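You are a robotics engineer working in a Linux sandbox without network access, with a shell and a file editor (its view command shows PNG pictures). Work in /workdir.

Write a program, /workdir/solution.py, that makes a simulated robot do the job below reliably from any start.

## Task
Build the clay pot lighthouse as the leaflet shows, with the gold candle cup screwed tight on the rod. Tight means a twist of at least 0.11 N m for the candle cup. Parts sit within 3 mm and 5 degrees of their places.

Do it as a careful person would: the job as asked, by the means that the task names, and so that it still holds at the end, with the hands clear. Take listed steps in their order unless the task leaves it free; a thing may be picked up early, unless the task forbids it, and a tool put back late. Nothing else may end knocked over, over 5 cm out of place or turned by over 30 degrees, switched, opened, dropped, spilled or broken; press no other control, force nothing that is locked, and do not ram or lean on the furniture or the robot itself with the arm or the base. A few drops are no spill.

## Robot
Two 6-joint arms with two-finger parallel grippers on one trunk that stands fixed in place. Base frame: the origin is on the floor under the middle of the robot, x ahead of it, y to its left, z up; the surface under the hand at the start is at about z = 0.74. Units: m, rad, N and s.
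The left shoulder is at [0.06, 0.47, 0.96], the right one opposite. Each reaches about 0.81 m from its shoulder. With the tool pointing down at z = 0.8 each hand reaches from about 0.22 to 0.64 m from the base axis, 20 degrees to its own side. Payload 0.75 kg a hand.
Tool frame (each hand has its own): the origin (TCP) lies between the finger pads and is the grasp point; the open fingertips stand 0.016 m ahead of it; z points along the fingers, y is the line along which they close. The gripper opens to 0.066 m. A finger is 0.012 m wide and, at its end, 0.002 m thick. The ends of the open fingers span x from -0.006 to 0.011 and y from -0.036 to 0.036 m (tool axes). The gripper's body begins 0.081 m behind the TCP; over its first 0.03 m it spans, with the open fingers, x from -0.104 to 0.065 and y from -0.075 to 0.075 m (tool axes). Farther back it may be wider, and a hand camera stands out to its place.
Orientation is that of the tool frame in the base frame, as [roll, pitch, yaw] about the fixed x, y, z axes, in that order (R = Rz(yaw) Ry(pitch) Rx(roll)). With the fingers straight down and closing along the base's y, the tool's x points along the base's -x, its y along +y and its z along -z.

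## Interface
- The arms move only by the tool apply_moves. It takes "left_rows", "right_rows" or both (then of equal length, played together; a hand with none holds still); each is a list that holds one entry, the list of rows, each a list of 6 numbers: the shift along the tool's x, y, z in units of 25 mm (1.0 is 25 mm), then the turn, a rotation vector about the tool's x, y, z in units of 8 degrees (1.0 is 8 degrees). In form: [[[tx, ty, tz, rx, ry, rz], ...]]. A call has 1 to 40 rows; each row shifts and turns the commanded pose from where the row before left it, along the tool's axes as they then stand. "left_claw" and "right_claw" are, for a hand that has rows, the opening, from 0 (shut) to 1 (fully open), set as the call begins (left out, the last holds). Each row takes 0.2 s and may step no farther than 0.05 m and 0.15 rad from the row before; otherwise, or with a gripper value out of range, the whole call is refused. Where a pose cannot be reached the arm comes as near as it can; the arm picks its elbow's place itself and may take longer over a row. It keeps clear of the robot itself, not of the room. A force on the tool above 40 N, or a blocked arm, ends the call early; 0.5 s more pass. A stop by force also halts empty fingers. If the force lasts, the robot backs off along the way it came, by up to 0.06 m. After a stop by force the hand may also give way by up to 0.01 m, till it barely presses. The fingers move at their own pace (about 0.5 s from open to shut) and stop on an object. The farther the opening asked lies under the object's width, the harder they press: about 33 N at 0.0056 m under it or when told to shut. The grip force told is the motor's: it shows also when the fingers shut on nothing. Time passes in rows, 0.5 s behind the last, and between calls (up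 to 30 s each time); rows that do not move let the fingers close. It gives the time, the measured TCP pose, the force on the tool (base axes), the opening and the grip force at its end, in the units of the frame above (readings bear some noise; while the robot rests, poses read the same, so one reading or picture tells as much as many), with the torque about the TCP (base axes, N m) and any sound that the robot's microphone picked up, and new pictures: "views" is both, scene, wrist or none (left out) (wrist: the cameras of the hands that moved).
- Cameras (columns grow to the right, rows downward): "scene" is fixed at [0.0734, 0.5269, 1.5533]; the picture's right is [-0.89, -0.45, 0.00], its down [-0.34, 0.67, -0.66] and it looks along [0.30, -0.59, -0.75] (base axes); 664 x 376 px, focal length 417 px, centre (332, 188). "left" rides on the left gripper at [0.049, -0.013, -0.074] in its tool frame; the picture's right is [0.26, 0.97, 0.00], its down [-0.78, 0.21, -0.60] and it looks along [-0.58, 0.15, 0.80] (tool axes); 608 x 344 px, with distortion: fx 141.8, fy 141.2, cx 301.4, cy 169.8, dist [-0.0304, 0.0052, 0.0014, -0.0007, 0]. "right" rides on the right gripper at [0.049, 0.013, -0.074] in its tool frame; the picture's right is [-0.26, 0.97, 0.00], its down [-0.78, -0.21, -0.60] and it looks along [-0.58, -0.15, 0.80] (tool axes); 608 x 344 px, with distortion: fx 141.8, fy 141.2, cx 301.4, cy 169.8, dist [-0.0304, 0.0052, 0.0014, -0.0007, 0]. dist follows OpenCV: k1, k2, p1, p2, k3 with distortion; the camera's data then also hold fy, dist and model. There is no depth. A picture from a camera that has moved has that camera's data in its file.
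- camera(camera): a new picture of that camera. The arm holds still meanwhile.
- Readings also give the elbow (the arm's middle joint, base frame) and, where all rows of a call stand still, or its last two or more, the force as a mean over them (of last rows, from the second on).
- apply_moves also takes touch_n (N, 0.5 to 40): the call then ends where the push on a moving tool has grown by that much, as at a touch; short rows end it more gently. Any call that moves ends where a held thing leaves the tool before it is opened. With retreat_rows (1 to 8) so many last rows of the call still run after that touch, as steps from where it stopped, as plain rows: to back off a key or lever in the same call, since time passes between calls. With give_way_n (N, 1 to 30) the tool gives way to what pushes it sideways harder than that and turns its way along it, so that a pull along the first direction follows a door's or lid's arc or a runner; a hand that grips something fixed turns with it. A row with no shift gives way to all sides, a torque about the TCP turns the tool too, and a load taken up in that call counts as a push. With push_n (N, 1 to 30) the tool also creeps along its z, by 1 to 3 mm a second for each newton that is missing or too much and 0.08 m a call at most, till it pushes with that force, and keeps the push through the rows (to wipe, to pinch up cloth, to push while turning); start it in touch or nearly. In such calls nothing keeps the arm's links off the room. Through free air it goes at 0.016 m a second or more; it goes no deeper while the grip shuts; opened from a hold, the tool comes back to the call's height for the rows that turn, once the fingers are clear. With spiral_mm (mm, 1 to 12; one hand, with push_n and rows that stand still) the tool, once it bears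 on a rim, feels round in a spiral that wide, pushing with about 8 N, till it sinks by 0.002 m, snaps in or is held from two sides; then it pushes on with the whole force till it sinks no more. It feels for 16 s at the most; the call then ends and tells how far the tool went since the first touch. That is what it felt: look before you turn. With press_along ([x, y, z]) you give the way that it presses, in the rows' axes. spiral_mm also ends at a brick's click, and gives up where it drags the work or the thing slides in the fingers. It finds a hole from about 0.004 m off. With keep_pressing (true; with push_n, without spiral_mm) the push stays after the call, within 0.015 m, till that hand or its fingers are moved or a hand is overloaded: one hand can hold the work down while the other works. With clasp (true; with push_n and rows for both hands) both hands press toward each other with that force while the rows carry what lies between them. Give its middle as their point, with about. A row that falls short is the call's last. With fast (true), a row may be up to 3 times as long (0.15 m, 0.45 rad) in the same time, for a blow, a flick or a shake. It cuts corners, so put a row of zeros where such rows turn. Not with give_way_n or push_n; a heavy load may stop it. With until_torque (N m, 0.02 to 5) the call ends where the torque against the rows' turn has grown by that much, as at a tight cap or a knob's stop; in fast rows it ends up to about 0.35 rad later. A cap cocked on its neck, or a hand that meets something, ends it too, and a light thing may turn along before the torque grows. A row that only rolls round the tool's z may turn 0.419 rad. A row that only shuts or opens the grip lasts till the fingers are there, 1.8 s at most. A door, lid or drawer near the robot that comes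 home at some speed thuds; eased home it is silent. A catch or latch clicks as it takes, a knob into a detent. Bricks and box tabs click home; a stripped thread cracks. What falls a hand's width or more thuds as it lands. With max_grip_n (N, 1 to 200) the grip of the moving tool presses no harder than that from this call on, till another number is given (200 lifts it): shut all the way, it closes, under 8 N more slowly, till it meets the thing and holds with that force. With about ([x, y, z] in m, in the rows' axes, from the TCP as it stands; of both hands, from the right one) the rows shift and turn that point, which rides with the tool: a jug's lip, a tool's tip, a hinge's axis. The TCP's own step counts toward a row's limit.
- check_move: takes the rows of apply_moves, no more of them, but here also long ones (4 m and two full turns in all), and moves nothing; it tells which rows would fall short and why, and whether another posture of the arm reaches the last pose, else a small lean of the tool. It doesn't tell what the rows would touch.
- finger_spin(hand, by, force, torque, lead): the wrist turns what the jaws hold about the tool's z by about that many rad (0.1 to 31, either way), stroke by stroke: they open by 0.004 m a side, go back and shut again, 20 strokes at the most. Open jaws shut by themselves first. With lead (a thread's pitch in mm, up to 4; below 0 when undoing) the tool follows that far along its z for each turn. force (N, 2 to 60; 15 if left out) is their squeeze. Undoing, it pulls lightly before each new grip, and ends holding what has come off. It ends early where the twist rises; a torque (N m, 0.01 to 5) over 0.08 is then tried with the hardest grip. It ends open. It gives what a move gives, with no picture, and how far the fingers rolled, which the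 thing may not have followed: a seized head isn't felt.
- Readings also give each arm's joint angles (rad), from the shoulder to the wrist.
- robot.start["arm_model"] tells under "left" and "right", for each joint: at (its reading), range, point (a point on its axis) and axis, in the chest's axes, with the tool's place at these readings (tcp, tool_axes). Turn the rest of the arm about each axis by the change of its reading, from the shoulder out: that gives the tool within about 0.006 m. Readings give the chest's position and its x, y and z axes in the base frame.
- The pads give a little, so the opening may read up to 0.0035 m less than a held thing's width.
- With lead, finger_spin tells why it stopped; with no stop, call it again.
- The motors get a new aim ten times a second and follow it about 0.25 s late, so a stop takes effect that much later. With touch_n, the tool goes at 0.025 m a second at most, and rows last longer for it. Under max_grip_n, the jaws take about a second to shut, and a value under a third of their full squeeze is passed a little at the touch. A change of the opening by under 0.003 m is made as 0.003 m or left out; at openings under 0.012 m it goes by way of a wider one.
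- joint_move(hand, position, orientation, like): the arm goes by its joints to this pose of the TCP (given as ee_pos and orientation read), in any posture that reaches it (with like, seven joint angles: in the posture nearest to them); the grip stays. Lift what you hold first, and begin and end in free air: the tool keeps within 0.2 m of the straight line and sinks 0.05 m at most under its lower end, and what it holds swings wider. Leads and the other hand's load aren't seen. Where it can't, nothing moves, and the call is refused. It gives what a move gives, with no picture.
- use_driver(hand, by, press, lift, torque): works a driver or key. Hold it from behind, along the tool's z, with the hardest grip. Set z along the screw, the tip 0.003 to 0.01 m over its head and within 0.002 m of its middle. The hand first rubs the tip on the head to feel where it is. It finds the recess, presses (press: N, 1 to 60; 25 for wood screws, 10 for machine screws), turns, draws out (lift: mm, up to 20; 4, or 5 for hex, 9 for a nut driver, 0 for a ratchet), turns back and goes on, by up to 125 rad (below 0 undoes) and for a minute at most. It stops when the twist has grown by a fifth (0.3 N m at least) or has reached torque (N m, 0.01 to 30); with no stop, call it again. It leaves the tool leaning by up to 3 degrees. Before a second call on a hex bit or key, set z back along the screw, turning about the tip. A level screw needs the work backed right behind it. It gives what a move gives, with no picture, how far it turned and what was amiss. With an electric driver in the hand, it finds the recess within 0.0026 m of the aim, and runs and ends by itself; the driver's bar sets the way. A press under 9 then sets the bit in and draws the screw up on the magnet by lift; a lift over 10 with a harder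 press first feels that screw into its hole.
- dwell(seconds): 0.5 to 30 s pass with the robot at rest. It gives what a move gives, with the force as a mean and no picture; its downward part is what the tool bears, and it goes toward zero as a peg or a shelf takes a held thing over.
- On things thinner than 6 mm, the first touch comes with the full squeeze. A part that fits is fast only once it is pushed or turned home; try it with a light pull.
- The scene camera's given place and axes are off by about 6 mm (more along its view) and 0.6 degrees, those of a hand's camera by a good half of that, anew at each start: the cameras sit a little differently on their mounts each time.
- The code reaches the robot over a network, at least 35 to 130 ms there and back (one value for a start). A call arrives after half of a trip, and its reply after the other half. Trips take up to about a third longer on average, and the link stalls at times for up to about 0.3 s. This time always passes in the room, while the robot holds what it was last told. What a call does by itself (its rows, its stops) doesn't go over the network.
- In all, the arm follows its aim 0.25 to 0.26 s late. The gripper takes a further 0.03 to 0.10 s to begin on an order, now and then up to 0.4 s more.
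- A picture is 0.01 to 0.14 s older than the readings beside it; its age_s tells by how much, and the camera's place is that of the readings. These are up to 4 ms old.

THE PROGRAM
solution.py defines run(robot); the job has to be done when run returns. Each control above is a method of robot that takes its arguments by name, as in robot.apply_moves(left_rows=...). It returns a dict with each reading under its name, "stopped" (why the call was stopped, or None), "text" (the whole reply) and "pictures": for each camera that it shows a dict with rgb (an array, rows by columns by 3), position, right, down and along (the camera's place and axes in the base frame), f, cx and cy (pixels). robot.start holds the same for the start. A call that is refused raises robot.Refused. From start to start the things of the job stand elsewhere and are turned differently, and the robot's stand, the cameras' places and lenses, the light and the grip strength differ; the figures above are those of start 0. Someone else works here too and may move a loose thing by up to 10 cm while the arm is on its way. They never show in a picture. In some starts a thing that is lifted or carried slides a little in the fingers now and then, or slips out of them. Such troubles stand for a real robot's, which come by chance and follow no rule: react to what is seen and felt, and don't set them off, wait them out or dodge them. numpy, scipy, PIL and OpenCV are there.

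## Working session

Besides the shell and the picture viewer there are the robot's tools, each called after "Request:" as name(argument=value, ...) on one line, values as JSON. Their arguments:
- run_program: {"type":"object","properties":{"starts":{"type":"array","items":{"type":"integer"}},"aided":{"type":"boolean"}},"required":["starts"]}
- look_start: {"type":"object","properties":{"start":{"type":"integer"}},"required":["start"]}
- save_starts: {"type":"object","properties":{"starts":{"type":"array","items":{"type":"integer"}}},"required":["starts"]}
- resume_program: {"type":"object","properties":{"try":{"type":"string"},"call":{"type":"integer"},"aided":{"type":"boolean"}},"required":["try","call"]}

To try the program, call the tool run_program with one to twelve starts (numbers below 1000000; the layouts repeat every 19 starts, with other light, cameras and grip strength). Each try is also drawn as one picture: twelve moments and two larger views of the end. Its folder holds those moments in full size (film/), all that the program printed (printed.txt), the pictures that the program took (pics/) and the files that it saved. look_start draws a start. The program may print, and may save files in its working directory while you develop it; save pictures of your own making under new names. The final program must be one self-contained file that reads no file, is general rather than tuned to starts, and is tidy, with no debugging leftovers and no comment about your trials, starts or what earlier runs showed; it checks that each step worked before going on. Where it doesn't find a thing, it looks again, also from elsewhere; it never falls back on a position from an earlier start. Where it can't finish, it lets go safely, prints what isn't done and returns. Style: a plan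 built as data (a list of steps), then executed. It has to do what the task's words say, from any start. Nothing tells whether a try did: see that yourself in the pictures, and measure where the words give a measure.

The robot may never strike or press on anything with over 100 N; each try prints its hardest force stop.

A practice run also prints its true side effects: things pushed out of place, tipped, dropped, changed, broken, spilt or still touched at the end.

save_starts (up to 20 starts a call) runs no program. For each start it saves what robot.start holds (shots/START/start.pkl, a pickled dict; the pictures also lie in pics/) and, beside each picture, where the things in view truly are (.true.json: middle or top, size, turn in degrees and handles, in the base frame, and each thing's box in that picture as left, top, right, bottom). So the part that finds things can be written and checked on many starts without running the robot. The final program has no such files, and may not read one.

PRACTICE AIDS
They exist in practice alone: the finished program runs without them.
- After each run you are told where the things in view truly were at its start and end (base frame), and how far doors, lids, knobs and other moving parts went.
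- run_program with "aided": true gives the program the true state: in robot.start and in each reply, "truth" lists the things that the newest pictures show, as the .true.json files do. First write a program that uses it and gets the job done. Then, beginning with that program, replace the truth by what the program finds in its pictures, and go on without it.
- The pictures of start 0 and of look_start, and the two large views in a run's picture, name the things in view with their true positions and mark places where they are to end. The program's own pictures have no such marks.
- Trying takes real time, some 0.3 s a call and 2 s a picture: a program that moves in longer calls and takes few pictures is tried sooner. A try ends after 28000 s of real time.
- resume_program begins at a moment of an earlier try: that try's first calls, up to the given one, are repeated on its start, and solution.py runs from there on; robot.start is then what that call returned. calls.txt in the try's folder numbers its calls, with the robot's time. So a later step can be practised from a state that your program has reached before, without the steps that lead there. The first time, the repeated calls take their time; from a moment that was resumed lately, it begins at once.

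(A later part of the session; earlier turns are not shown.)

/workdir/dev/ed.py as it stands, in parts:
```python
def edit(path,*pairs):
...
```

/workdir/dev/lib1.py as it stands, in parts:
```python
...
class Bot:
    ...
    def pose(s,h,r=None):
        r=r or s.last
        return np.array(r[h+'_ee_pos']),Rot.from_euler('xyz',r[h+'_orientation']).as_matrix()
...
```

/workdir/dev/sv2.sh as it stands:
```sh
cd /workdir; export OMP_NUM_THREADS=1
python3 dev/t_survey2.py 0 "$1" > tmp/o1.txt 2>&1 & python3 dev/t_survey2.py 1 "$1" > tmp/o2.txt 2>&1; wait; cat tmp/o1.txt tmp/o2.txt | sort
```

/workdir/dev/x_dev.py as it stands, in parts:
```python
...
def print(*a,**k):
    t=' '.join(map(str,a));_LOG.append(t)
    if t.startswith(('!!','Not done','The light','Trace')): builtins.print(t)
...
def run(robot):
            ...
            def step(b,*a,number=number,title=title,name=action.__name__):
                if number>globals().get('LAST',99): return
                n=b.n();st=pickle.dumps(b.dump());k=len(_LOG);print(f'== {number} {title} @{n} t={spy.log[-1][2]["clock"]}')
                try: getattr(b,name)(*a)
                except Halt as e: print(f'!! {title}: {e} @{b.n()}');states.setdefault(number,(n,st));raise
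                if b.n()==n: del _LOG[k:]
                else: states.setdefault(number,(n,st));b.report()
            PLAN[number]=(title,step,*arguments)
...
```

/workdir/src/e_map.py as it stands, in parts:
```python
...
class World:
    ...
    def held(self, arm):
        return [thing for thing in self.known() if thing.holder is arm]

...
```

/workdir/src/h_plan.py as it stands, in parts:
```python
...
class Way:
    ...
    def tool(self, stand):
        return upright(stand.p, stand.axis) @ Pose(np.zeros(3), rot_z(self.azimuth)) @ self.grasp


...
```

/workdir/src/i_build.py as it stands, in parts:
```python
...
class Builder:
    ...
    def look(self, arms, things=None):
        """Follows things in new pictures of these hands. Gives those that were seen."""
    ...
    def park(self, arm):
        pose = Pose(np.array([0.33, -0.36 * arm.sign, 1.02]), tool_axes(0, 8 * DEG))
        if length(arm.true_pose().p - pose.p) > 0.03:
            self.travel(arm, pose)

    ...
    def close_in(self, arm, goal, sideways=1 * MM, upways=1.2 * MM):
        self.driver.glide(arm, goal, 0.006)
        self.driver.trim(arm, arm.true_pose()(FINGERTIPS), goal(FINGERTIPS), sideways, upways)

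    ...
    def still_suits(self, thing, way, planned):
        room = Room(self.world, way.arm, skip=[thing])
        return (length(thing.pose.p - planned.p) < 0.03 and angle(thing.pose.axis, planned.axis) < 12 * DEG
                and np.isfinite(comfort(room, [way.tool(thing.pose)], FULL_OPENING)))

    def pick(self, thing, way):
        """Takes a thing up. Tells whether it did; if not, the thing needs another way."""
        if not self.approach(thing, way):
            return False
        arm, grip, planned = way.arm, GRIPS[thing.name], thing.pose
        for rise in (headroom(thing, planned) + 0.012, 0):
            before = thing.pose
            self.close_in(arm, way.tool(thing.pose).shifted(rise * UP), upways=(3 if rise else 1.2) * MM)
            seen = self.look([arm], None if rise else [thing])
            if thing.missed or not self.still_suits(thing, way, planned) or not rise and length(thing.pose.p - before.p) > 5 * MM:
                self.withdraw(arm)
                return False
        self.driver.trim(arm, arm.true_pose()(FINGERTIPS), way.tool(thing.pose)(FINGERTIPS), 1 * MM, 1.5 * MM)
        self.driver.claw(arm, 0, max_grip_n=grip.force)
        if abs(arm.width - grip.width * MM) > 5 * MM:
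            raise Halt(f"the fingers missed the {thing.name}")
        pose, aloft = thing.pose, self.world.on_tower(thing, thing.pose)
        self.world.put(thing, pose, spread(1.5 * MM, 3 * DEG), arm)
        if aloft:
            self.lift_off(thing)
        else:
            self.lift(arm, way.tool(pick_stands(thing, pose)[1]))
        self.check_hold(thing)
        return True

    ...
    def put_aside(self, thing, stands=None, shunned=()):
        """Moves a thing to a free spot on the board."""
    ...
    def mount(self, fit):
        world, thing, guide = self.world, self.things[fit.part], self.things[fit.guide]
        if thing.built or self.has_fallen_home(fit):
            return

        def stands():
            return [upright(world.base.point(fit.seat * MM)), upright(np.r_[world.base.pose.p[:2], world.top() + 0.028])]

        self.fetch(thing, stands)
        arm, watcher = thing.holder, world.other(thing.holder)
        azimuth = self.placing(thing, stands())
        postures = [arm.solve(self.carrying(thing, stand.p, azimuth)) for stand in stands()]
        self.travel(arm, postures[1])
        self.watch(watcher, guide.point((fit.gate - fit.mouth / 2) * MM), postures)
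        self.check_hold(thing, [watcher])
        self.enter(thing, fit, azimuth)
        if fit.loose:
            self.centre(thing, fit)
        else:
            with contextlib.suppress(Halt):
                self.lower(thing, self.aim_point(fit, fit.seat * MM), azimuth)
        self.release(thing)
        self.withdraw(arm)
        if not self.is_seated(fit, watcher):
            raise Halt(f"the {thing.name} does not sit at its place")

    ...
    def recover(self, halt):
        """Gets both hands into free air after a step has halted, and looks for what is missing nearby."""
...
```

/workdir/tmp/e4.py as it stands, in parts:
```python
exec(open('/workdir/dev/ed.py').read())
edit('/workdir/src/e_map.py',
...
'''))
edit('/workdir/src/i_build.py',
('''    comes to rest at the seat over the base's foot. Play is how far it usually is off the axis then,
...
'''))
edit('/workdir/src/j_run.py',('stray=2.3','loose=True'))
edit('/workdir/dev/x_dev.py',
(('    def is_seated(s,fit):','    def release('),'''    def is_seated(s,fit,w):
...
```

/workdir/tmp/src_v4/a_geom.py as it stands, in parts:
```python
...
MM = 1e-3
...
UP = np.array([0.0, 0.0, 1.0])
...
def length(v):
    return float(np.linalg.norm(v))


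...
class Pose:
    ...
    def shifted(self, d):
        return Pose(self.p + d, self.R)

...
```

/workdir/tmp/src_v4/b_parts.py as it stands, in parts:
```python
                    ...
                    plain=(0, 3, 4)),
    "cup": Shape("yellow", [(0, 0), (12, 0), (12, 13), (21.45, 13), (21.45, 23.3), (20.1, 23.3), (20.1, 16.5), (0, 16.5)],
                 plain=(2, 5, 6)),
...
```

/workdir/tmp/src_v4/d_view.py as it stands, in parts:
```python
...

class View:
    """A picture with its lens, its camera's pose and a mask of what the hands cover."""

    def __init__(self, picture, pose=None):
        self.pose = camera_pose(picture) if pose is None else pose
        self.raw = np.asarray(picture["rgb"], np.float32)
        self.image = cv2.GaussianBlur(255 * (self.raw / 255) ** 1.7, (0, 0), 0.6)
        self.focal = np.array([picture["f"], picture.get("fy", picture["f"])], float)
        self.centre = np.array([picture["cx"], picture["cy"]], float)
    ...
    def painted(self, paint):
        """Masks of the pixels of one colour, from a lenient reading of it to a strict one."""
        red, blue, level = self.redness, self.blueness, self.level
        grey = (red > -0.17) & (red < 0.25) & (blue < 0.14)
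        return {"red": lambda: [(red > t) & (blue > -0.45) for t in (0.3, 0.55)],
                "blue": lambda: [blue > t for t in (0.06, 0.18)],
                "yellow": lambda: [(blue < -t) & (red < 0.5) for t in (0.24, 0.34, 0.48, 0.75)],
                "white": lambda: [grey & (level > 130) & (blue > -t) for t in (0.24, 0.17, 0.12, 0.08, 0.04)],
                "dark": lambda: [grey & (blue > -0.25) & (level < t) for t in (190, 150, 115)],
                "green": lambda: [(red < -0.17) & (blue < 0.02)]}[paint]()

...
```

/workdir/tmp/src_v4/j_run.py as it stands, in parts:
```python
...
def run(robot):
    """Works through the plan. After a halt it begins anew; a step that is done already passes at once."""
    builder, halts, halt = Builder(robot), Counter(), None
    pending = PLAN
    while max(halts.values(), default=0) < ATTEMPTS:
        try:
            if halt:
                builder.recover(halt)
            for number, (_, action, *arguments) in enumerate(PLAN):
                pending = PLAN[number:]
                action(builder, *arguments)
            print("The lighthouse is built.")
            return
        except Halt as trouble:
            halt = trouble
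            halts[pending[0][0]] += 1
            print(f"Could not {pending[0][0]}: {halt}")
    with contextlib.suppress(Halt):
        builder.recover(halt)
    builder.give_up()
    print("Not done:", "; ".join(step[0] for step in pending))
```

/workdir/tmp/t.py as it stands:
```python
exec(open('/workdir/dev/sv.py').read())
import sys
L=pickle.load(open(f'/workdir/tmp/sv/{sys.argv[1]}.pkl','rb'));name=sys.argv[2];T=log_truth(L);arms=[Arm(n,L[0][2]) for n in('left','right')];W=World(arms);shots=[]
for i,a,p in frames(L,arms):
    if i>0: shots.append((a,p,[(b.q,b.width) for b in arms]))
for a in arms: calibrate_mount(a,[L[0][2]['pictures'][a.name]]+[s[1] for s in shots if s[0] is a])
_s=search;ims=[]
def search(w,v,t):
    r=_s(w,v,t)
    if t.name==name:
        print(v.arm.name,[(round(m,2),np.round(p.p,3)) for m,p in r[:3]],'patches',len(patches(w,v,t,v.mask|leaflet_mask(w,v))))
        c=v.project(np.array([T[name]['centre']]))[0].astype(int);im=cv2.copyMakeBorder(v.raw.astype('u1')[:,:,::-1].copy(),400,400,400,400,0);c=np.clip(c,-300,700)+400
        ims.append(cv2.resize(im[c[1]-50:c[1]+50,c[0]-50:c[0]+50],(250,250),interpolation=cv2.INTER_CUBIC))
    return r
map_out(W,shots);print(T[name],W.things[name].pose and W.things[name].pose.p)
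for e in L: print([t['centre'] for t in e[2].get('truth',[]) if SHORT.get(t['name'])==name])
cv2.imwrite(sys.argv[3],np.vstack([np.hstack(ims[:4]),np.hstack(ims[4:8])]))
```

View /workdir/tmp/see.png

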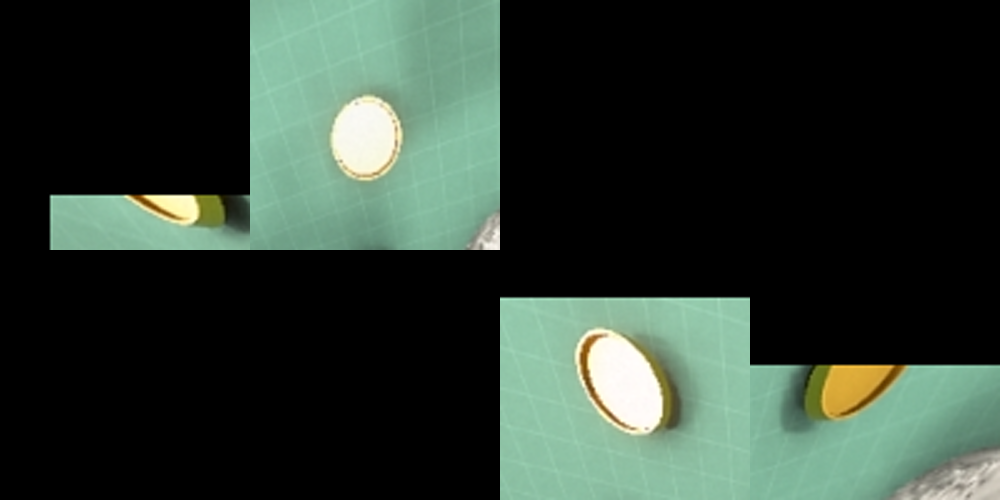

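```bash
cd /workdir; export OMP_NUM_THREADS=1; python3 - <<'E'
exec(open('dev/ed.py').read())
edit('src/d_view.py',('''                "yellow": lambda: [(blue < -t) & (red < 0.5) for t in (0.24, 0.34, 0.48, 0.75)],
''','''                "yellow": lambda: [(blue < -t) & (red < 0.5) for t in (0.24, 0.34, 0.48, 0.75)],
                "gold": lambda: self.painted("yellow") + [filled((blue < -t) & (red > -0.05)) for t in (0.13, 0.2)],
'''),
('''class View:''','''def filled(mask):
    """A mask with its holes filled, such as the glare within a rim."""
    rims = cv2.findContours(mask.astype(np.uint8), cv2.RETR_EXTERNAL, cv2.CHAIN_APPROX_SIMPLE)[0]
    return cv2.drawContours(np.zeros(mask.shape, np.uint8), rims, -1, 1, cv2.FILLED) > 0


class View:'''))
E
grep -n "paint" src/*.py | grep -v "def pot\|self.paint = " ; sed -i 's/"cup": Shape("yellow"/"cup": Shape("gold"/' src/b_parts.py; python3 tmp/t.py 023_start7 cup tmp/see.png | head -8
```

```text
src/b_parts.py:13:    def __init__(self, paint, profile, plain=(), posts=None):
src/b_parts.py:89:    return Shape(paint, [(0, 0), (foot, 0), (collar, 11.3), (shoulder, 11.3), (top, height), (4, height),
src/d_view.py:34:    def painted(self, paint):
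src/d_view.py:41:                "gold": lambda: self.painted("yellow") + [filled((blue < -t) & (red > -0.05)) for t in (0.13, 0.2)],
src/d_view.py:44:                "green": lambda: [(red < -0.17) & (blue < 0.02)]}[paint]()
src/e_search.py:21:    green = view.painted("green")[0][rows, cols]
src/e_search.py:69:    for mask in view.painted(thing.shape.paint):
src/e_search.py:134:        if other.shape.paint == shape.paint:
src/e_search.py:140:        if shape.paint == "dark":
src/e_search.py:141:            knob = np.count_nonzero(view.painted("yellow")[1] & patch) > 0.015 * patch.sum()
left [] patches 1
right [(np.float64(1.25), array([ 0.284, -0.076,  0.753]))] patches 6
left [] patches 0
right [] patches 1
left [] patches 0
right [] patches 1
left [(np.float64(1.24), array([ 0.283, -0.063,  0.749]))] patches 8
right [(np.float64(1.49), array([ 0.27 , -0.08 ,  0.744]))] patches 7
```

```bash
cd /workdir; export OMP_NUM_THREADS=1; sed -i 's/"cup": Shape("gold"/"cup": Shape("yellow"/' src/b_parts.py; python3 - <<'E'
exec(open('dev/ed.py').read())
edit('src/d_view.py',('''(0.24, 0.34, 0.48, 0.75)],
                "gold": lambda: self.painted("yellow") + [filled((blue < -t) & (red > -0.05)) for t in (0.13, 0.2)],
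''','''(0.24, 0.34, 0.48, 0.75)]
                + [filled((blue < -t) & (red > -0.05)) for t in (0.13, 0.2)],
'''))
E
dev/sv2.sh ""; cat dev/x_common.py; cat tmp/opt.py
```

```text
023_start2 8s board [-1.705 -1.791] bas:1 red:3 whi:1 blu:0 sau:1 cup:5(14/0) can:1 tub:2 roo:0
023_start3 9s board [2.267 3.427] bas:2 red:1 whi:2 blu:2 sau:2 cup:2 can:2(17/18) tub:1 roo:1
023_start4 8s board [-4.612 -5.585] bas:66 red:6(12/12) whi:8 blu:7 sau:8 cup:6 can:7(3/0) tub:6 roo:6
023_start7 7s board [-4. -2.] bas:1 red:2 whi:2 blu:2 sau:4(10/16) cup:1 can:2 tub:2 roo:1
024_start0 8s board [0. 4.] bas:5 red:6 whi:4 blu:7 sau:7(11/15) cup:7 can:3 tub:4 roo:4
024_start1 8s board [2.201 0.938] bas:1 red:2 whi:2 blu:1 sau:3 cup:4 can:2(31/0) tub:2(22/20) roo:1
024_start10 8s board [10.23   0.326] bas:15 red:7 whi:8 blu:7 sau:9 cup:7 can:7 tub:7 roo:9
024_start11 7s board [  2.052 -10.227] bas:6 red:6 whi:6 blu:6 sau:6(11/11) cup:10 can:6(22/0) tub:8 roo:7
024_start12 8s board [-0.706 -2.834] bas:3 red:5(13/14) whi:3 blu:4 sau:5 cup:4 can:3(5/0) tub:5 roo:4
024_start13 7s board [ 2.235 -4.898] bas:6 red:6 whi:4 blu:4 sau:5(13/12) cup:3 can:4 tub:6 roo:5
024_start14 8s board [0. 0.] bas:1 red:1 whi:1 blu:2 sau:1 cup:3 can:1 tub:1 roo:0
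024_start15 8s board [-0.643 -3.136] bas:6 red:5 whi:7 blu:4 sau:8 cup:5(52/51) can:7(22/26) tub:5 roo:7
024_start5 7s board [-0.261  0.293] bas:2 red:3 whi:3 blu:2 sau:3 cup:3 can:2 tub:3 roo:2
024_start6 8s board [-2.898 -0.286] bas:4 red:7(13/13) whi:4 blu:6 sau:3 cup:7 can:3 tub:7 roo:2
024_start8 8s board [4.951 2.91 ] bas:5 red:4 whi:7 blu:6 sau:7 cup:2 can:8 tub:5 roo:8
024_start9 7s board [-1.178  2.824] bas:2 red:3 whi:1 blu:3 sau:2 cup:4 can:2 tub:2 roo:1


# ======== development helpers
import pickle, time
np.set_printoptions(precision=3,suppress=True,linewidth=220)
SHORT={'lighthouse base':'base','large red pot':'red','medium white pot':'white','small blue pot':'blue','gallery saucer':'saucer','battery candle':'candle','lantern tube':'tube','lighthouse roof':'roof','candle cup':'cup','lighthouse project board':'board','lighthouse leaflet':'leaf'}
class Spy:
    def __init__(s,robot):
        s.r=robot;s.start=robot.start;s.Refused=robot.Refused;s.log=[('start',{},robot.start)];s.T={};s.note(robot.start);s.f=open('stream.pkl','wb')
    def note(s,r):
        for t in r.get('truth',[]) or []:
            if t['name'] in SHORT: s.T[SHORT[t['name']]]=t
    def __getattr__(s,k):
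        def f(**kw):
            r=getattr(s.r,k)(**kw);pickle.dump((k,kw,dict(r)),s.f);s.log.append((k,None,{'clock':r['clock']}));s.note(r)
            x={a:b for a,b in r.items() if not any(w in a for w in('_ee_pos','orientation','contact_force','moment','width','grasp_force','joint','elbow','chest','truth','pictures','text','clock','mean force','taken','stops so far','allow a turn')) and b}
            if x: print('   #',len(s.log)-1,k,x)
            return r
        return f
    def save(s):
        import os
        s.f.close();f=open('stream.pkl','rb');pickle.dump(s.log[:1]+[pickle.load(f) for _ in s.log[1:]],open('log.pkl','wb'));os.remove('stream.pkl')
def overlay(world,view,k=3,names=None):
    im=cv2.resize(view.raw[:,:,::-1].astype('u1'),None,fx=k,fy=k,interpolation=cv2.INTER_CUBIC)
    cs,_=cv2.findContours(cv2.resize(view.mask,None,fx=k,fy=k,interpolation=cv2.INTER_NEAREST),cv2.RETR_LIST,cv2.CHAIN_APPROX_SIMPLE);cv2.drawContours(im,cs,-1,(255,255,0),1)
    for t in world.known():
        if names and t.name not in names: continue
        if angle(t.middle()-view.pose.p,view.pose.axis)>75*DEG: continue
        P,T,S=visible_outline(view,t.shape,world.seen_pose(view,t),world.blockers(view,t))
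        for p,s in zip((view.project(P)+.5)*k-.5,S): cv2.circle(im,(int(round(p[0])),int(round(p[1]))),1 if k>2 else 0,(255,0,255) if s else (0,255,0),-1)
    return im
ATTEMPTS=4
```

```bash
cd /workdir; export OMP_NUM_THREADS=1; python3 - <<'E'
exec(open('dev/ed.py').read())
edit('src/j_run.py',('''        except Halt as trouble:''','''        except Exception as trouble:'''),
('''    with contextlib.suppress(Halt):
        builder.recover(halt)
''','''    with contextlib.suppress(Exception):
        builder.recover(halt)
'''))
edit('src/i_build.py',('''            with contextlib.suppress(Halt):
                for thing in self.world.held(arm):
                    self.put_aside(thing)
            with contextlib.suppress(Halt):
                self.park(arm)''','''            with contextlib.suppress(Exception):
                for thing in self.world.held(arm):
                    self.put_aside(thing)
            with contextlib.suppress(Exception):
                self.park(arm)'''),
('''            before = thing.pose
            self.close_in(arm, way.tool(thing.pose).shifted(rise * UP), upways=(3 if rise else 1.2) * MM)
            seen = self.look([arm], None if rise else [thing])
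            if thing.missed or not self.still_suits(thing, way, planned) or not rise and length(thing.pose.p - before.p) > 5 * MM:
''','''            before = thing.pose
            self.close_in(arm, way.tool(thing.pose).shifted(rise * UP), upways=(3 if rise else 1.2) * MM)
            self.look([arm], None if rise else [thing])
            nudged = not rise and length(thing.pose.p - before.p) > 5 * MM
            if thing.missed or nudged or not self.still_suits(thing, way, planned):
'''))
edit('dev/x_dev.py',("states.setdefault(number,(n,st));raise\n","states.setdefault(number,(n,st));raise\n                except Exception: print(traceback.format_exc());raise\n"))
E
awk 'length>120{print FILENAME":"FNR": "length}' src/*.py; dev/mk.sh dev/x_common.py tmp/opt.py dev/x_dev.py; timeout 500 python3 dev/mock.py 2 | tail -5
```

```text
src/b_parts.py:101: 122
src/e_search.py:220: 125
src/g_room.py:66: 124
src/i_build.py:22: 123
src/i_build.py:82: 121
src/i_build.py:207: 124
src/i_build.py:304: 121
src/i_build.py:330: 121
2248 solution.py
  truth red[79.0 244.0]z0t0 white[-67.0 -141.0]z0t0 blue[-117.0 -19.0]z0t0 saucer[45.0 -155.0]z0t0 cup[-23.0 293.0]z-9t0 candle[107.0 -349.0]z-9t0 tube[-34.0 158.0]z0t0 roof[-11.0 -342.0]z-9t0 | err bas29 red286 whi145 blu153 sau202 cup360 can385 tub242 roo381
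== 11 draw the hands back @348 t=0.0
  truth red[79.0 244.0]z0t0 white[-67.0 -141.0]z0t0 blue[-117.0 -19.0]z0t0 saucer[45.0 -155.0]z0t0 cup[-23.0 293.0]z-9t0 candle[107.0 -349.0]z-9t0 tube[-34.0 158.0]z0t0 roof[-11.0 -342.0]z-9t0 | err bas29 red286 whi145 blu153 sau202 cup360 can385 tub242 roo381
The lighthouse is built.
```

Request:
run_program(starts=[54,55,56,40,41,42,45,52,50,44,38,39], aided=true)

```text
start 54: the program ran to its end; ended at 946 s after 715 calls; force stops 0; side effects: none; picture: runs/025_start54/film.png
truly, at the start (base frame, m): lighthouse base middle [0.36, 0.099, 0.83], turned -117.0 degrees; large red pot middle [0.506, 0.433, 0.768], turned 152.0 degrees; medium white pot middle [0.429, -0.258, 0.764], turned 128.0 degrees; small blue pot middle [0.457, 0.309, 0.769], turned 104.0 degrees; gallery saucer middle [0.521, -0.237, 0.746], turned -86.0 degrees; battery candle middle [0.443, -0.031, 0.765], turned -89.0 degrees; lantern tube middle [0.361, 0.266, 0.779], turned 49.0 degrees; lighthouse roof middle [0.476, -0.113, 0.77], turned 81.0 degrees; candle cup middle [0.485, 0.112, 0.76], turned -166.0 degrees; lighthouse project board middle [0.51, 0.092, 0.744], turned -90.0 degrees
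truly, at the end (base frame, m): lighthouse base middle [0.349, 0.111, 0.83], turned -124.0 degrees; large red pot middle [0.35, 0.11, 0.797], turned 99.0 degrees; medium white pot middle [0.348, 0.111, 0.841], turned -137.0 degrees; small blue pot middle [0.348, 0.111, 0.877], turned 52.0 degrees; gallery saucer middle [0.348, 0.111, 0.903], turned -4.0 degrees; lantern tube middle [0.349, 0.111, 0.931], turned 31.0 degrees; lighthouse roof middle [0.35, 0.111, 0.976], turned -111.0 degrees; teal t-shirt middle [0.478, -0.438, 0.772], its own corners (two of the hem, then the upper outer ends) [[0.453, -0.466, 0.741], [0.464, -0.407, 0.741], [0.448, -0.348, 0.741], [0.523, -0.483, 0.741]], the middle of its top edge [0.493, -0.415, 0.801], 19% lying open; lighthouse project board middle [0.51, 0.092, 0.744], turned -90.0 degrees
The lighthouse is built.

start 55: the program ran to its end; ended at 921 s after 669 calls; force stops 0; side effects: none; picture: runs/025_start55/film.png
truly, at the start (base frame, m): lighthouse base middle [0.48, 0.042, 0.83], turned -90.0 degrees; large red pot middle [0.527, 0.388, 0.768], turned -87.0 degrees; medium white pot middle [0.524, -0.183, 0.773], turned 66.0 degrees; small blue pot middle [0.42, 0.159, 0.769], turned -69.0 degrees; gallery saucer middle [0.544, -0.279, 0.746], turned -169.0 degrees; battery candle middle [0.355, 0.079, 0.765], turned 18.0 degrees; lantern tube middle [0.374, 0.256, 0.779], turned -68.0 degrees; lighthouse roof middle [0.515, -0.088, 0.77], turned 57.0 degrees; candle cup middle [0.407, 0.35, 0.751], turned -29.0 degrees; lighthouse project board middle [0.56, 0.042, 0.744], turned -90.0 degrees; lighthouse leaflet middle [0.734, 0.042, 0.882], turned -90.0 degrees; teal t-shirt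 middle [0.528, -0.489, 0.772], its own corners (two of the hem, then the upper outer ends) [[0.503, -0.516, 0.741], [0.513, -0.457, 0.741], [0.498, -0.398, 0.741], [0.572, -0.533, 0.741]], the middle of its top edge [0.543, -0.465, 0.801], 19% lying open
truly, at the end (base frame, m): lighthouse base middle [0.359, -0.058, 0.83], turned -130.0 degrees; large red pot middle [0.359, -0.059, 0.797], turned -112.0 degrees; medium white pot middle [0.359, -0.059, 0.841], turned 61.0 degrees; small blue pot middle [0.359, -0.059, 0.877], turned -61.0 degrees; gallery saucer middle [0.36, -0.059, 0.903], turned -160.0 degrees; battery candle middle [0.327, 0.098, 0.765], turned 58.0 degrees; lantern tube middle [0.374, 0.256, 0.779], turned -68.0 degrees; lighthouse roof middle [0.515, -0.088, 0.77], turned 57.0 degrees; candle cup middle [0.359, -0.058, 0.912], turned -46.0 degrees; teal t-shirt middle [0.528, -0.489, 0.772], its own corners (two of the hem, then the upper outer ends) [[0.503, -0.516, 0.741], [0.513, -0.457, 0.741], [0.498, -0.398, 0.741], [0.572, -0.533, 0.741]], the middle of its top edge [0.543, -0.465, 0.801], 19% lying open
!! put the candle in the cup: a pose is out of reach @653
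Not done: put the candle in the cup; put the tube over the candle; put the roof on the tube; draw the hands back

start 56: the program ran to its end; ended at 1011 s after 725 calls; force stops 0; side effects: none; picture: runs/025_start56/film.png
truly, at the start (base frame, m): lighthouse base middle [0.43, -0.008, 0.83], turned -90.0 degrees; large red pot middle [0.494, 0.207, 0.777], turned -94.0 degrees; medium white pot middle [0.381, -0.134, 0.773], turned -176.0 degrees; small blue pot middle [0.418, 0.325, 0.76], turned 127.0 degrees; gallery saucer middle [0.416, -0.345, 0.746], turned -83.0 degrees; battery candle middle [0.294, -0.042, 0.765], turned -178.0 degrees; lantern tube middle [0.407, 0.19, 0.779], turned 166.0 degrees; lighthouse roof middle [0.514, -0.24, 0.77], turned -61.0 degrees; candle cup middle [0.315, 0.263, 0.756], turned 9.0 degrees; lighthouse project board middle [0.51, -0.008, 0.744], turned -90.0 degrees
truly, at the end (base frame, m): lighthouse base middle [0.361, 0.069, 0.83], turned -110.0 degrees; large red pot middle [0.36, 0.068, 0.797], turned -145.0 degrees; medium white pot middle [0.36, 0.069, 0.841], turned 118.0 degrees; small blue pot middle [0.36, 0.069, 0.877], turned 67.0 degrees; gallery saucer middle [0.361, 0.07, 0.903], turned -146.0 degrees; lantern tube middle [0.361, 0.069, 0.931], turned 150.0 degrees; lighthouse roof middle [0.361, 0.069, 0.976], turned -74.0 degrees; teal t-shirt middle [0.478, -0.538, 0.772], its own corners (two of the hem, then the upper outer ends) [[0.453, -0.566, 0.741], [0.464, -0.507, 0.741], [0.448, -0.448, 0.741], [0.523, -0.583, 0.741]], the middle of its top edge [0.493, -0.515, 0.801], 19% lying open
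!! put the roof on the tube: stopped in row 1 (right hand): the held thing left the tool; the commanded pose is now the measured one @703
The lighthouse is built.

start 40: the program ran to its end; ended at 959 s after 715 calls; force stops 0; side effects: none; picture: runs/025_start40/film.png
truly, at the start (base frame, m): lighthouse base middle [0.425, -0.043, 0.83], turned -91.0 degrees; large red pot middle [0.504, 0.201, 0.777], turned 145.0 degrees; medium white pot middle [0.358, -0.183, 0.773], turned -37.0 degrees; small blue pot middle [0.308, -0.061, 0.769], turned 45.0 degrees; gallery saucer middle [0.47, -0.197, 0.755], turned 23.0 degrees; battery candle middle [0.532, -0.391, 0.756], turned 174.0 degrees; lantern tube middle [0.391, 0.116, 0.779], turned 28.0 degrees; lighthouse roof middle [0.414, -0.385, 0.761], turned -23.0 degrees; candle cup middle [0.402, 0.251, 0.751], turned -112.0 degrees; lighthouse project board middle [0.505, -0.044, 0.744], turned -91.0 degrees; lighthouse leaflet middle [0.678, -0.046, 0.882], turned -91.0 degrees
truly, at the end (base frame, m): lighthouse base middle [0.41, -0.077, 0.83], turned -104.0 degrees; large red pot middle [0.41, -0.077, 0.797], turned 58.0 degrees; medium white pot middle [0.411, -0.077, 0.841], turned -43.0 degrees; small blue pot middle [0.41, -0.077, 0.877], turned 29.0 degrees; gallery saucer middle [0.411, -0.077, 0.903], turned 25.0 degrees; lantern tube middle [0.41, -0.077, 0.931], turned 16.0 degrees; lighthouse roof middle [0.41, -0.078, 0.976], turned 6.0 degrees; teal t-shirt middle [0.478, -0.589, 0.772], its own corners (two of the hem, then the upper outer ends) [[0.453, -0.616, 0.741], [0.463, -0.557, 0.741], [0.448, -0.498, 0.741], [0.522, -0.633, 0.741]], the middle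 of its top edge [0.493, -0.565, 0.801], 19% lying open
The lighthouse is built.

start 41: the program ran to its end; ended at 881 s after 631 calls; force stops 0; side effects: none; picture: runs/025_start41/film.png
truly, at the start (base frame, m): lighthouse base middle [0.406, 0.086, 0.83], turned 62.0 degrees; large red pot middle [0.552, 0.217, 0.777], turned -101.0 degrees; medium white pot middle [0.485, -0.147, 0.773], turned 141.0 degrees; small blue pot middle [0.411, 0.227, 0.769], turned -82.0 degrees; gallery saucer middle [0.552, -0.246, 0.755], turned 7.0 degrees; battery candle middle [0.344, -0.291, 0.761], turned -112.0 degrees; lantern tube middle [0.57, 0.13, 0.779], turned 167.0 degrees; lighthouse roof middle [0.422, -0.05, 0.77], turned 109.0 degrees; candle cup middle [0.403, 0.294, 0.751], turned 85.0 degrees; lighthouse project board middle [0.538, -0.014, 0.744], turned -89.0 degrees; lighthouse leaflet middle [0.712, -0.013, 0.882], turned -89.0 degrees
truly, at the end (base frame, m): lighthouse base middle [0.413, 0.098, 0.83], turned 30.0 degrees; large red pot middle [0.414, 0.098, 0.797], turned -174.0 degrees; medium white pot middle [0.413, 0.098, 0.841], turned 177.0 degrees; small blue pot middle [0.413, 0.099, 0.877], turned -130.0 degrees; gallery saucer middle [0.413, 0.099, 0.903], turned 56.0 degrees; lantern tube middle [0.414, 0.099, 0.931], turned 152.0 degrees; lighthouse roof middle [0.414, 0.098, 0.976], turned 118.0 degrees; teal t-shirt middle [0.478, -0.539, 0.772], its own corners (two of the hem, then the upper outer ends) [[0.453, -0.566, 0.741], [0.463, -0.507, 0.741], [0.448, -0.448, 0.741], [0.522, -0.583, 0.741]], the middle of its top edge [0.493, -0.515, 0.801], 19% lying open
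The lighthouse is built.

start 42: the program ran to its end; ended at 879 s after 636 calls; force stops 0; side effects: none; picture: runs/025_start42/film.png
truly, at the start (base frame, m): lighthouse base middle [0.372, -0.097, 0.83], turned -46.0 degrees; large red pot middle [0.304, 0.204, 0.774], turned 5.0 degrees; medium white pot middle [0.291, -0.304, 0.773], turned 3.0 degrees; small blue pot middle [0.5, 0.094, 0.769], turned -88.0 degrees; gallery saucer middle [0.426, -0.309, 0.755], turned -19.0 degrees; battery candle middle [0.526, -0.323, 0.765], turned 109.0 degrees; lantern tube middle [0.406, 0.068, 0.779], turned 26.0 degrees; lighthouse roof middle [0.365, -0.469, 0.761], turned 71.0 degrees; candle cup middle [0.502, -0.009, 0.76], turned 153.0 degrees; lighthouse project board middle [0.473, -0.066, 0.744], turned -87.0 degrees; lighthouse leaflet middle [0.647, -0.057, 0.882], turned -87.0 degrees
truly, at the end (base frame, m): lighthouse base middle [0.357, -0.113, 0.83], turned -71.0 degrees; large red pot middle [0.357, -0.114, 0.797], turned 42.0 degrees; medium white pot middle [0.356, -0.114, 0.841], turned -3.0 degrees; small blue pot middle [0.356, -0.113, 0.877], turned -103.0 degrees; gallery saucer middle [0.357, -0.113, 0.903], turned -15.0 degrees; lantern tube middle [0.357, -0.114, 0.931], turned 18.0 degrees; lighthouse roof middle [0.356, -0.114, 0.976], turned 122.0 degrees; teal t-shirt middle [0.428, -0.638, 0.772], its own corners (two of the hem, then the upper outer ends) [[0.403, -0.666, 0.741], [0.414, -0.607, 0.741], [0.398, -0.548, 0.741], [0.473, -0.683, 0.741]], the middle of its top edge [0.443, -0.615, 0.801], 19% lying open; lighthouse project board middle [0.473, -0.066, 0.744], turned -87.0 degrees
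The lighthouse is built.

start 45: the program ran to its end; ended at 923 s after 677 calls; force stops 0; side effects: none; picture: runs/025_start45/film.png
truly, at the start (base frame, m): lighthouse base middle [0.41, 0.045, 0.83], turned 152.0 degrees; large red pot middle [0.435, 0.299, 0.777], turned -23.0 degrees; medium white pot middle [0.368, -0.276, 0.764], turned 101.0 degrees; small blue pot middle [0.317, 0.387, 0.76], turned 135.0 degrees; gallery saucer middle [0.462, -0.223, 0.754], turned -171.0 degrees; battery candle middle [0.349, 0.163, 0.765], turned -2.0 degrees; lantern tube middle [0.289, 0.062, 0.779], turned -176.0 degrees; lighthouse roof middle [0.387, -0.087, 0.77], turned -78.0 degrees; candle cup middle [0.28, -0.067, 0.76], turned -10.0 degrees; teal t-shirt middle [0.428, -0.489, 0.772], its own corners (two of the hem, then the upper outer ends) [[0.403, -0.516, 0.741], [0.413, -0.457, 0.741], [0.398, -0.398, 0.741], [0.472, -0.533, 0.741]], the middle of its top edge [0.443, -0.465, 0.801], 19% lying open; lighthouse project board middle [0.46, 0.042, 0.744], turned -90.0 degrees; lighthouse leaflet middle [0.634, 0.042, 0.882], turned -90.0 degrees
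truly, at the end (base frame, m): lighthouse base middle [0.392, 0.06, 0.83], turned 136.0 degrees; large red pot middle [0.391, 0.06, 0.797], turned 34.0 degrees; medium white pot middle [0.392, 0.06, 0.841], turned 18.0 degrees; small blue pot middle [0.393, 0.06, 0.877], turned -161.0 degrees; gallery saucer middle [0.391, 0.06, 0.903], turned -76.0 degrees; lantern tube middle [0.392, 0.06, 0.931], turned -167.0 degrees; lighthouse roof middle [0.393, 0.06, 0.976], turned -119.0 degrees; teal t-shirt middle [0.428, -0.489, 0.772], its own corners (two of the hem, then the upper outer ends) [[0.403, -0.516, 0.741], [0.413, -0.457, 0.741], [0.398, -0.398, 0.741], [0.472, -0.533, 0.741]], the middle of its top edge [0.443, -0.465, 0.801], 19% lying open; lighthouse project board middle [0.46, 0.042, 0.744], turned -90.0 degrees
The lighthouse is built.

start 52: the program ran to its end; ended at 958 s after 662 calls; force stops 0; side effects: none; picture: runs/025_start52/film.png
truly, at the start (base frame, m): lighthouse base middle [0.48, -0.008, 0.83], turned -90.0 degrees; large red pot middle [0.574, -0.129, 0.777], turned 101.0 degrees; medium white pot middle [0.444, -0.138, 0.773], turned 130.0 degrees; small blue pot middle [0.456, 0.308, 0.76], turned 42.0 degrees; gallery saucer middle [0.532, -0.362, 0.746], turned -128.0 degrees; battery candle middle [0.442, -0.233, 0.765], turned -90.0 degrees; lantern tube middle [0.515, 0.123, 0.779], turned 149.0 degrees; lighthouse roof middle [0.356, -0.32, 0.761], turned 120.0 degrees; candle cup middle [0.303, 0.266, 0.751], turned -6.0 degrees; lighthouse project board middle [0.56, -0.008, 0.744], turned -90.0 degrees
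truly, at the end (base frame, m): lighthouse base middle [0.35, 0.062, 0.83], turned -93.0 degrees; large red pot middle [0.35, 0.061, 0.797], turned 113.0 degrees; medium white pot middle [0.35, 0.062, 0.841], turned 83.0 degrees; small blue pot middle [0.35, 0.062, 0.877], turned -7.0 degrees; gallery saucer middle [0.35, 0.063, 0.903], turned -45.0 degrees; lantern tube middle [0.35, 0.063, 0.931], turned 134.0 degrees; lighthouse roof middle [0.35, 0.064, 0.976], turned -94.0 degrees; teal t-shirt middle [0.528, -0.539, 0.772], its own corners (two of the hem, then the upper outer ends) [[0.503, -0.566, 0.741], [0.513, -0.507, 0.741], [0.498, -0.448, 0.741], [0.572, -0.583, 0.741]], the middle of its top edge [0.543, -0.515, 0.801], 19% lying open
The lighthouse is built.

start 50: the program ran to its end; ended at 980 s after 707 calls; force stops 0; side effects: none; picture: runs/025_start50/film.png
truly, at the start (base frame, m): lighthouse base middle [0.451, -0.085, 0.83], turned -95.0 degrees; large red pot middle [0.566, 0.15, 0.775], turned 102.0 degrees; medium white pot middle [0.371, -0.258, 0.773], turned -88.0 degrees; small blue pot middle [0.355, 0.232, 0.76], turned -141.0 degrees; gallery saucer middle [0.529, -0.379, 0.755], turned 29.0 degrees; battery candle middle [0.364, -0.367, 0.765], turned -165.0 degrees; lantern tube middle [0.47, 0.214, 0.77], turned 46.0 degrees; lighthouse roof middle [0.538, -0.282, 0.77], turned 23.0 degrees; candle cup middle [0.337, 0.096, 0.76], turned 21.0 degrees; lighthouse project board middle [0.527, -0.123, 0.744], turned -88.0 degrees; lighthouse leaflet middle [0.701, -0.118, 0.882], turned -88.0 degrees
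truly, at the end (base frame, m): lighthouse base middle [0.443, -0.093, 0.83], turned -167.0 degrees; large red pot middle [0.442, -0.093, 0.797], turned -65.0 degrees; medium white pot middle [0.443, -0.094, 0.841], turned -156.0 degrees; small blue pot middle [0.444, -0.093, 0.877], turned -142.0 degrees; gallery saucer middle [0.444, -0.093, 0.903], turned -13.0 degrees; lantern tube middle [0.443, -0.092, 0.931], turned -19.0 degrees; lighthouse roof middle [0.444, -0.092, 0.976], turned 45.0 degrees; teal t-shirt middle [0.478, -0.638, 0.772], its own corners (two of the hem, then the upper outer ends) [[0.453, -0.666, 0.741], [0.464, -0.607, 0.741], [0.448, -0.548, 0.741], [0.523, -0.683, 0.741]], the middle of its top edge [0.493, -0.615, 0.801], 19% lying open; lighthouse project board middle [0.527, -0.123, 0.744], turned -88.0 degrees
The lighthouse is built.

start 44: the program ran to its end; ended at 1054 s after 753 calls; force stops 1, the hardest at 40 N; side effects: none; picture: runs/025_start44/film.png
truly, at the start (base frame, m): lighthouse base middle [0.48, -0.058, 0.83], turned -90.0 degrees; large red pot middle [0.565, 0.217, 0.774], turned -12.0 degrees; medium white pot middle [0.507, -0.189, 0.773], turned -36.0 degrees; small blue pot middle [0.483, 0.068, 0.769], turned 124.0 degrees; gallery saucer middle [0.497, -0.316, 0.755], turned -164.0 degrees; battery candle middle [0.369, -0.272, 0.765], turned -172.0 degrees; lantern tube middle [0.351, 0.274, 0.77], turned -43.0 degrees; lighthouse roof middle [0.412, -0.415, 0.761], turned -79.0 degrees; candle cup middle [0.568, 0.122, 0.76], turned -19.0 degrees; lighthouse project board middle [0.56, -0.058, 0.744], turned -90.0 degrees
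truly, at the end (base frame, m): lighthouse base middle [0.379, -0.152, 0.83], turned -94.0 degrees; large red pot middle [0.378, -0.153, 0.797], turned 150.0 degrees; medium white pot middle [0.379, -0.152, 0.841], turned -38.0 degrees; small blue pot middle [0.38, -0.151, 0.877], turned 52.0 degrees; gallery saucer middle [0.379, -0.153, 0.903], turned -157.0 degrees; lantern tube middle [0.38, -0.152, 0.931], turned -84.0 degrees; lighthouse roof middle [0.38, -0.153, 0.976], turned -43.0 degrees; teal t-shirt middle [0.528, -0.589, 0.772], its own corners (two of the hem, then the upper outer ends) [[0.503, -0.616, 0.741], [0.513, -0.557, 0.741], [0.498, -0.498, 0.741], [0.572, -0.633, 0.741]], the middle of its top edge [0.543, -0.565, 0.801], 19% lying open
!! set up the base: stopped in row 7 (right hand): the force on the tool passed its limit at 40 N (the readings are from after the stop); the commanded pose is now the measured one @37
!! put on the red pot: the tower has moved @69
The lighthouse is built.

start 38: the program ran to its end; ended at 948 s after 678 calls; force stops 1, the hardest at 40 N; side effects: none; picture: runs/025_start38/film.png
truly, at the start (base frame, m): lighthouse base middle [0.48, -0.008, 0.83], turned -90.0 degrees; large red pot middle [0.46, 0.223, 0.777], turned -122.0 degrees; medium white pot middle [0.347, -0.324, 0.764], turned -108.0 degrees; small blue pot middle [0.595, 0.239, 0.769], turned -84.0 degrees; gallery saucer middle [0.563, -0.274, 0.754], turned 21.0 degrees; battery candle middle [0.361, -0.005, 0.765], turned 52.0 degrees; lantern tube middle [0.361, 0.087, 0.779], turned 3.0 degrees; lighthouse roof middle [0.443, -0.208, 0.77], turned 10.0 degrees; candle cup middle [0.441, 0.329, 0.751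], turned -174.0 degrees; lighthouse project board middle [0.56, -0.008, 0.744], turned -90.0 degrees; lighthouse leaflet middle [0.734, -0.008, 0.882], turned -90.0 degrees
truly, at the end (base frame, m): lighthouse base middle [0.408, -0.103, 0.83], turned -113.0 degrees; large red pot middle [0.408, -0.103, 0.797], turned 80.0 degrees; medium white pot middle [0.407, -0.102, 0.841], turned -110.0 degrees; small blue pot middle [0.408, -0.103, 0.877], turned -175.0 degrees; gallery saucer middle [0.408, -0.103, 0.903], turned 28.0 degrees; lantern tube middle [0.408, -0.102, 0.931], turned -12.0 degrees; lighthouse roof middle [0.408, -0.102, 0.976], turned 5.0 degrees; teal t-shirt middle [0.528, -0.538, 0.772], its own corners (two of the hem, then the upper outer ends) [[0.503, -0.566, 0.741], [0.514, -0.507, 0.741], [0.498, -0.448, 0.741], [0.573, -0.583, 0.741]], the middle of its top edge [0.543, -0.515, 0.801], 19% lying open
!! set up the base: stopped in row 5 (right hand): the force on the tool passed its limit at 40 N (the readings are from after the stop); the commanded pose is now the measured one @41
!! set up the base: stopped in row 5 (right hand): the arm was blocked; the commanded pose is now the measured one @45
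The lighthouse is built.

start 39: the program ran to its end; ended at 1002 s after 710 calls; force stops 0; side effects: none; picture: runs/025_start39/film.png
truly, at the start (base frame, m): lighthouse base middle [0.476, 0.017, 0.83], turned -71.0 degrees; large red pot middle [0.509, 0.165, 0.777], turned 144.0 degrees; medium white pot middle [0.364, 0.152, 0.773], turned 1.0 degrees; small blue pot middle [0.431, -0.106, 0.769], turned -24.0 degrees; gallery saucer middle [0.472, -0.364, 0.746], turned 171.0 degrees; battery candle middle [0.542, -0.267, 0.765], turned 84.0 degrees; lantern tube middle [0.313, 0.263, 0.777], turned 11.0 degrees; lighthouse roof middle [0.468, -0.187, 0.77], turned -5.0 degrees; candle cup middle [0.466, 0.344, 0.751], turned 17.0 degrees; lighthouse project board middle [0.51, -0.008, 0.744], turned -90.0 degrees; lighthouse leaflet middle [0.684, -0.008, 0.882], turned -90.0 degrees
truly, at the end (base frame, m): lighthouse base middle [0.311, -0.033, 0.83], turned -100.0 degrees; large red pot middle [0.312, -0.032, 0.797], turned 115.0 degrees; medium white pot middle [0.312, -0.032, 0.841], turned -31.0 degrees; small blue pot middle [0.311, -0.032, 0.877], turned -27.0 degrees; gallery saucer middle [0.312, -0.032, 0.903], turned -154.0 degrees; lantern tube middle [0.312, -0.032, 0.931], turned -124.0 degrees; lighthouse roof middle [0.312, -0.032, 0.976], turned 16.0 degrees; teal t-shirt middle [0.478, -0.539, 0.772], its own corners (two of the hem, then the upper outer ends) [[0.453, -0.566, 0.741], [0.463, -0.507, 0.741], [0.448, -0.448, 0.741], [0.522, -0.583, 0.741]], the middle of its top edge [0.493, -0.515, 0.801], 19% lying open
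!! set up the base: stopped in row 6 (left hand): the arm was blocked; the commanded pose is now the measured one @41
!! put the roof on the tube: the roof does not sit at its place @653
The lighthouse is built.
```

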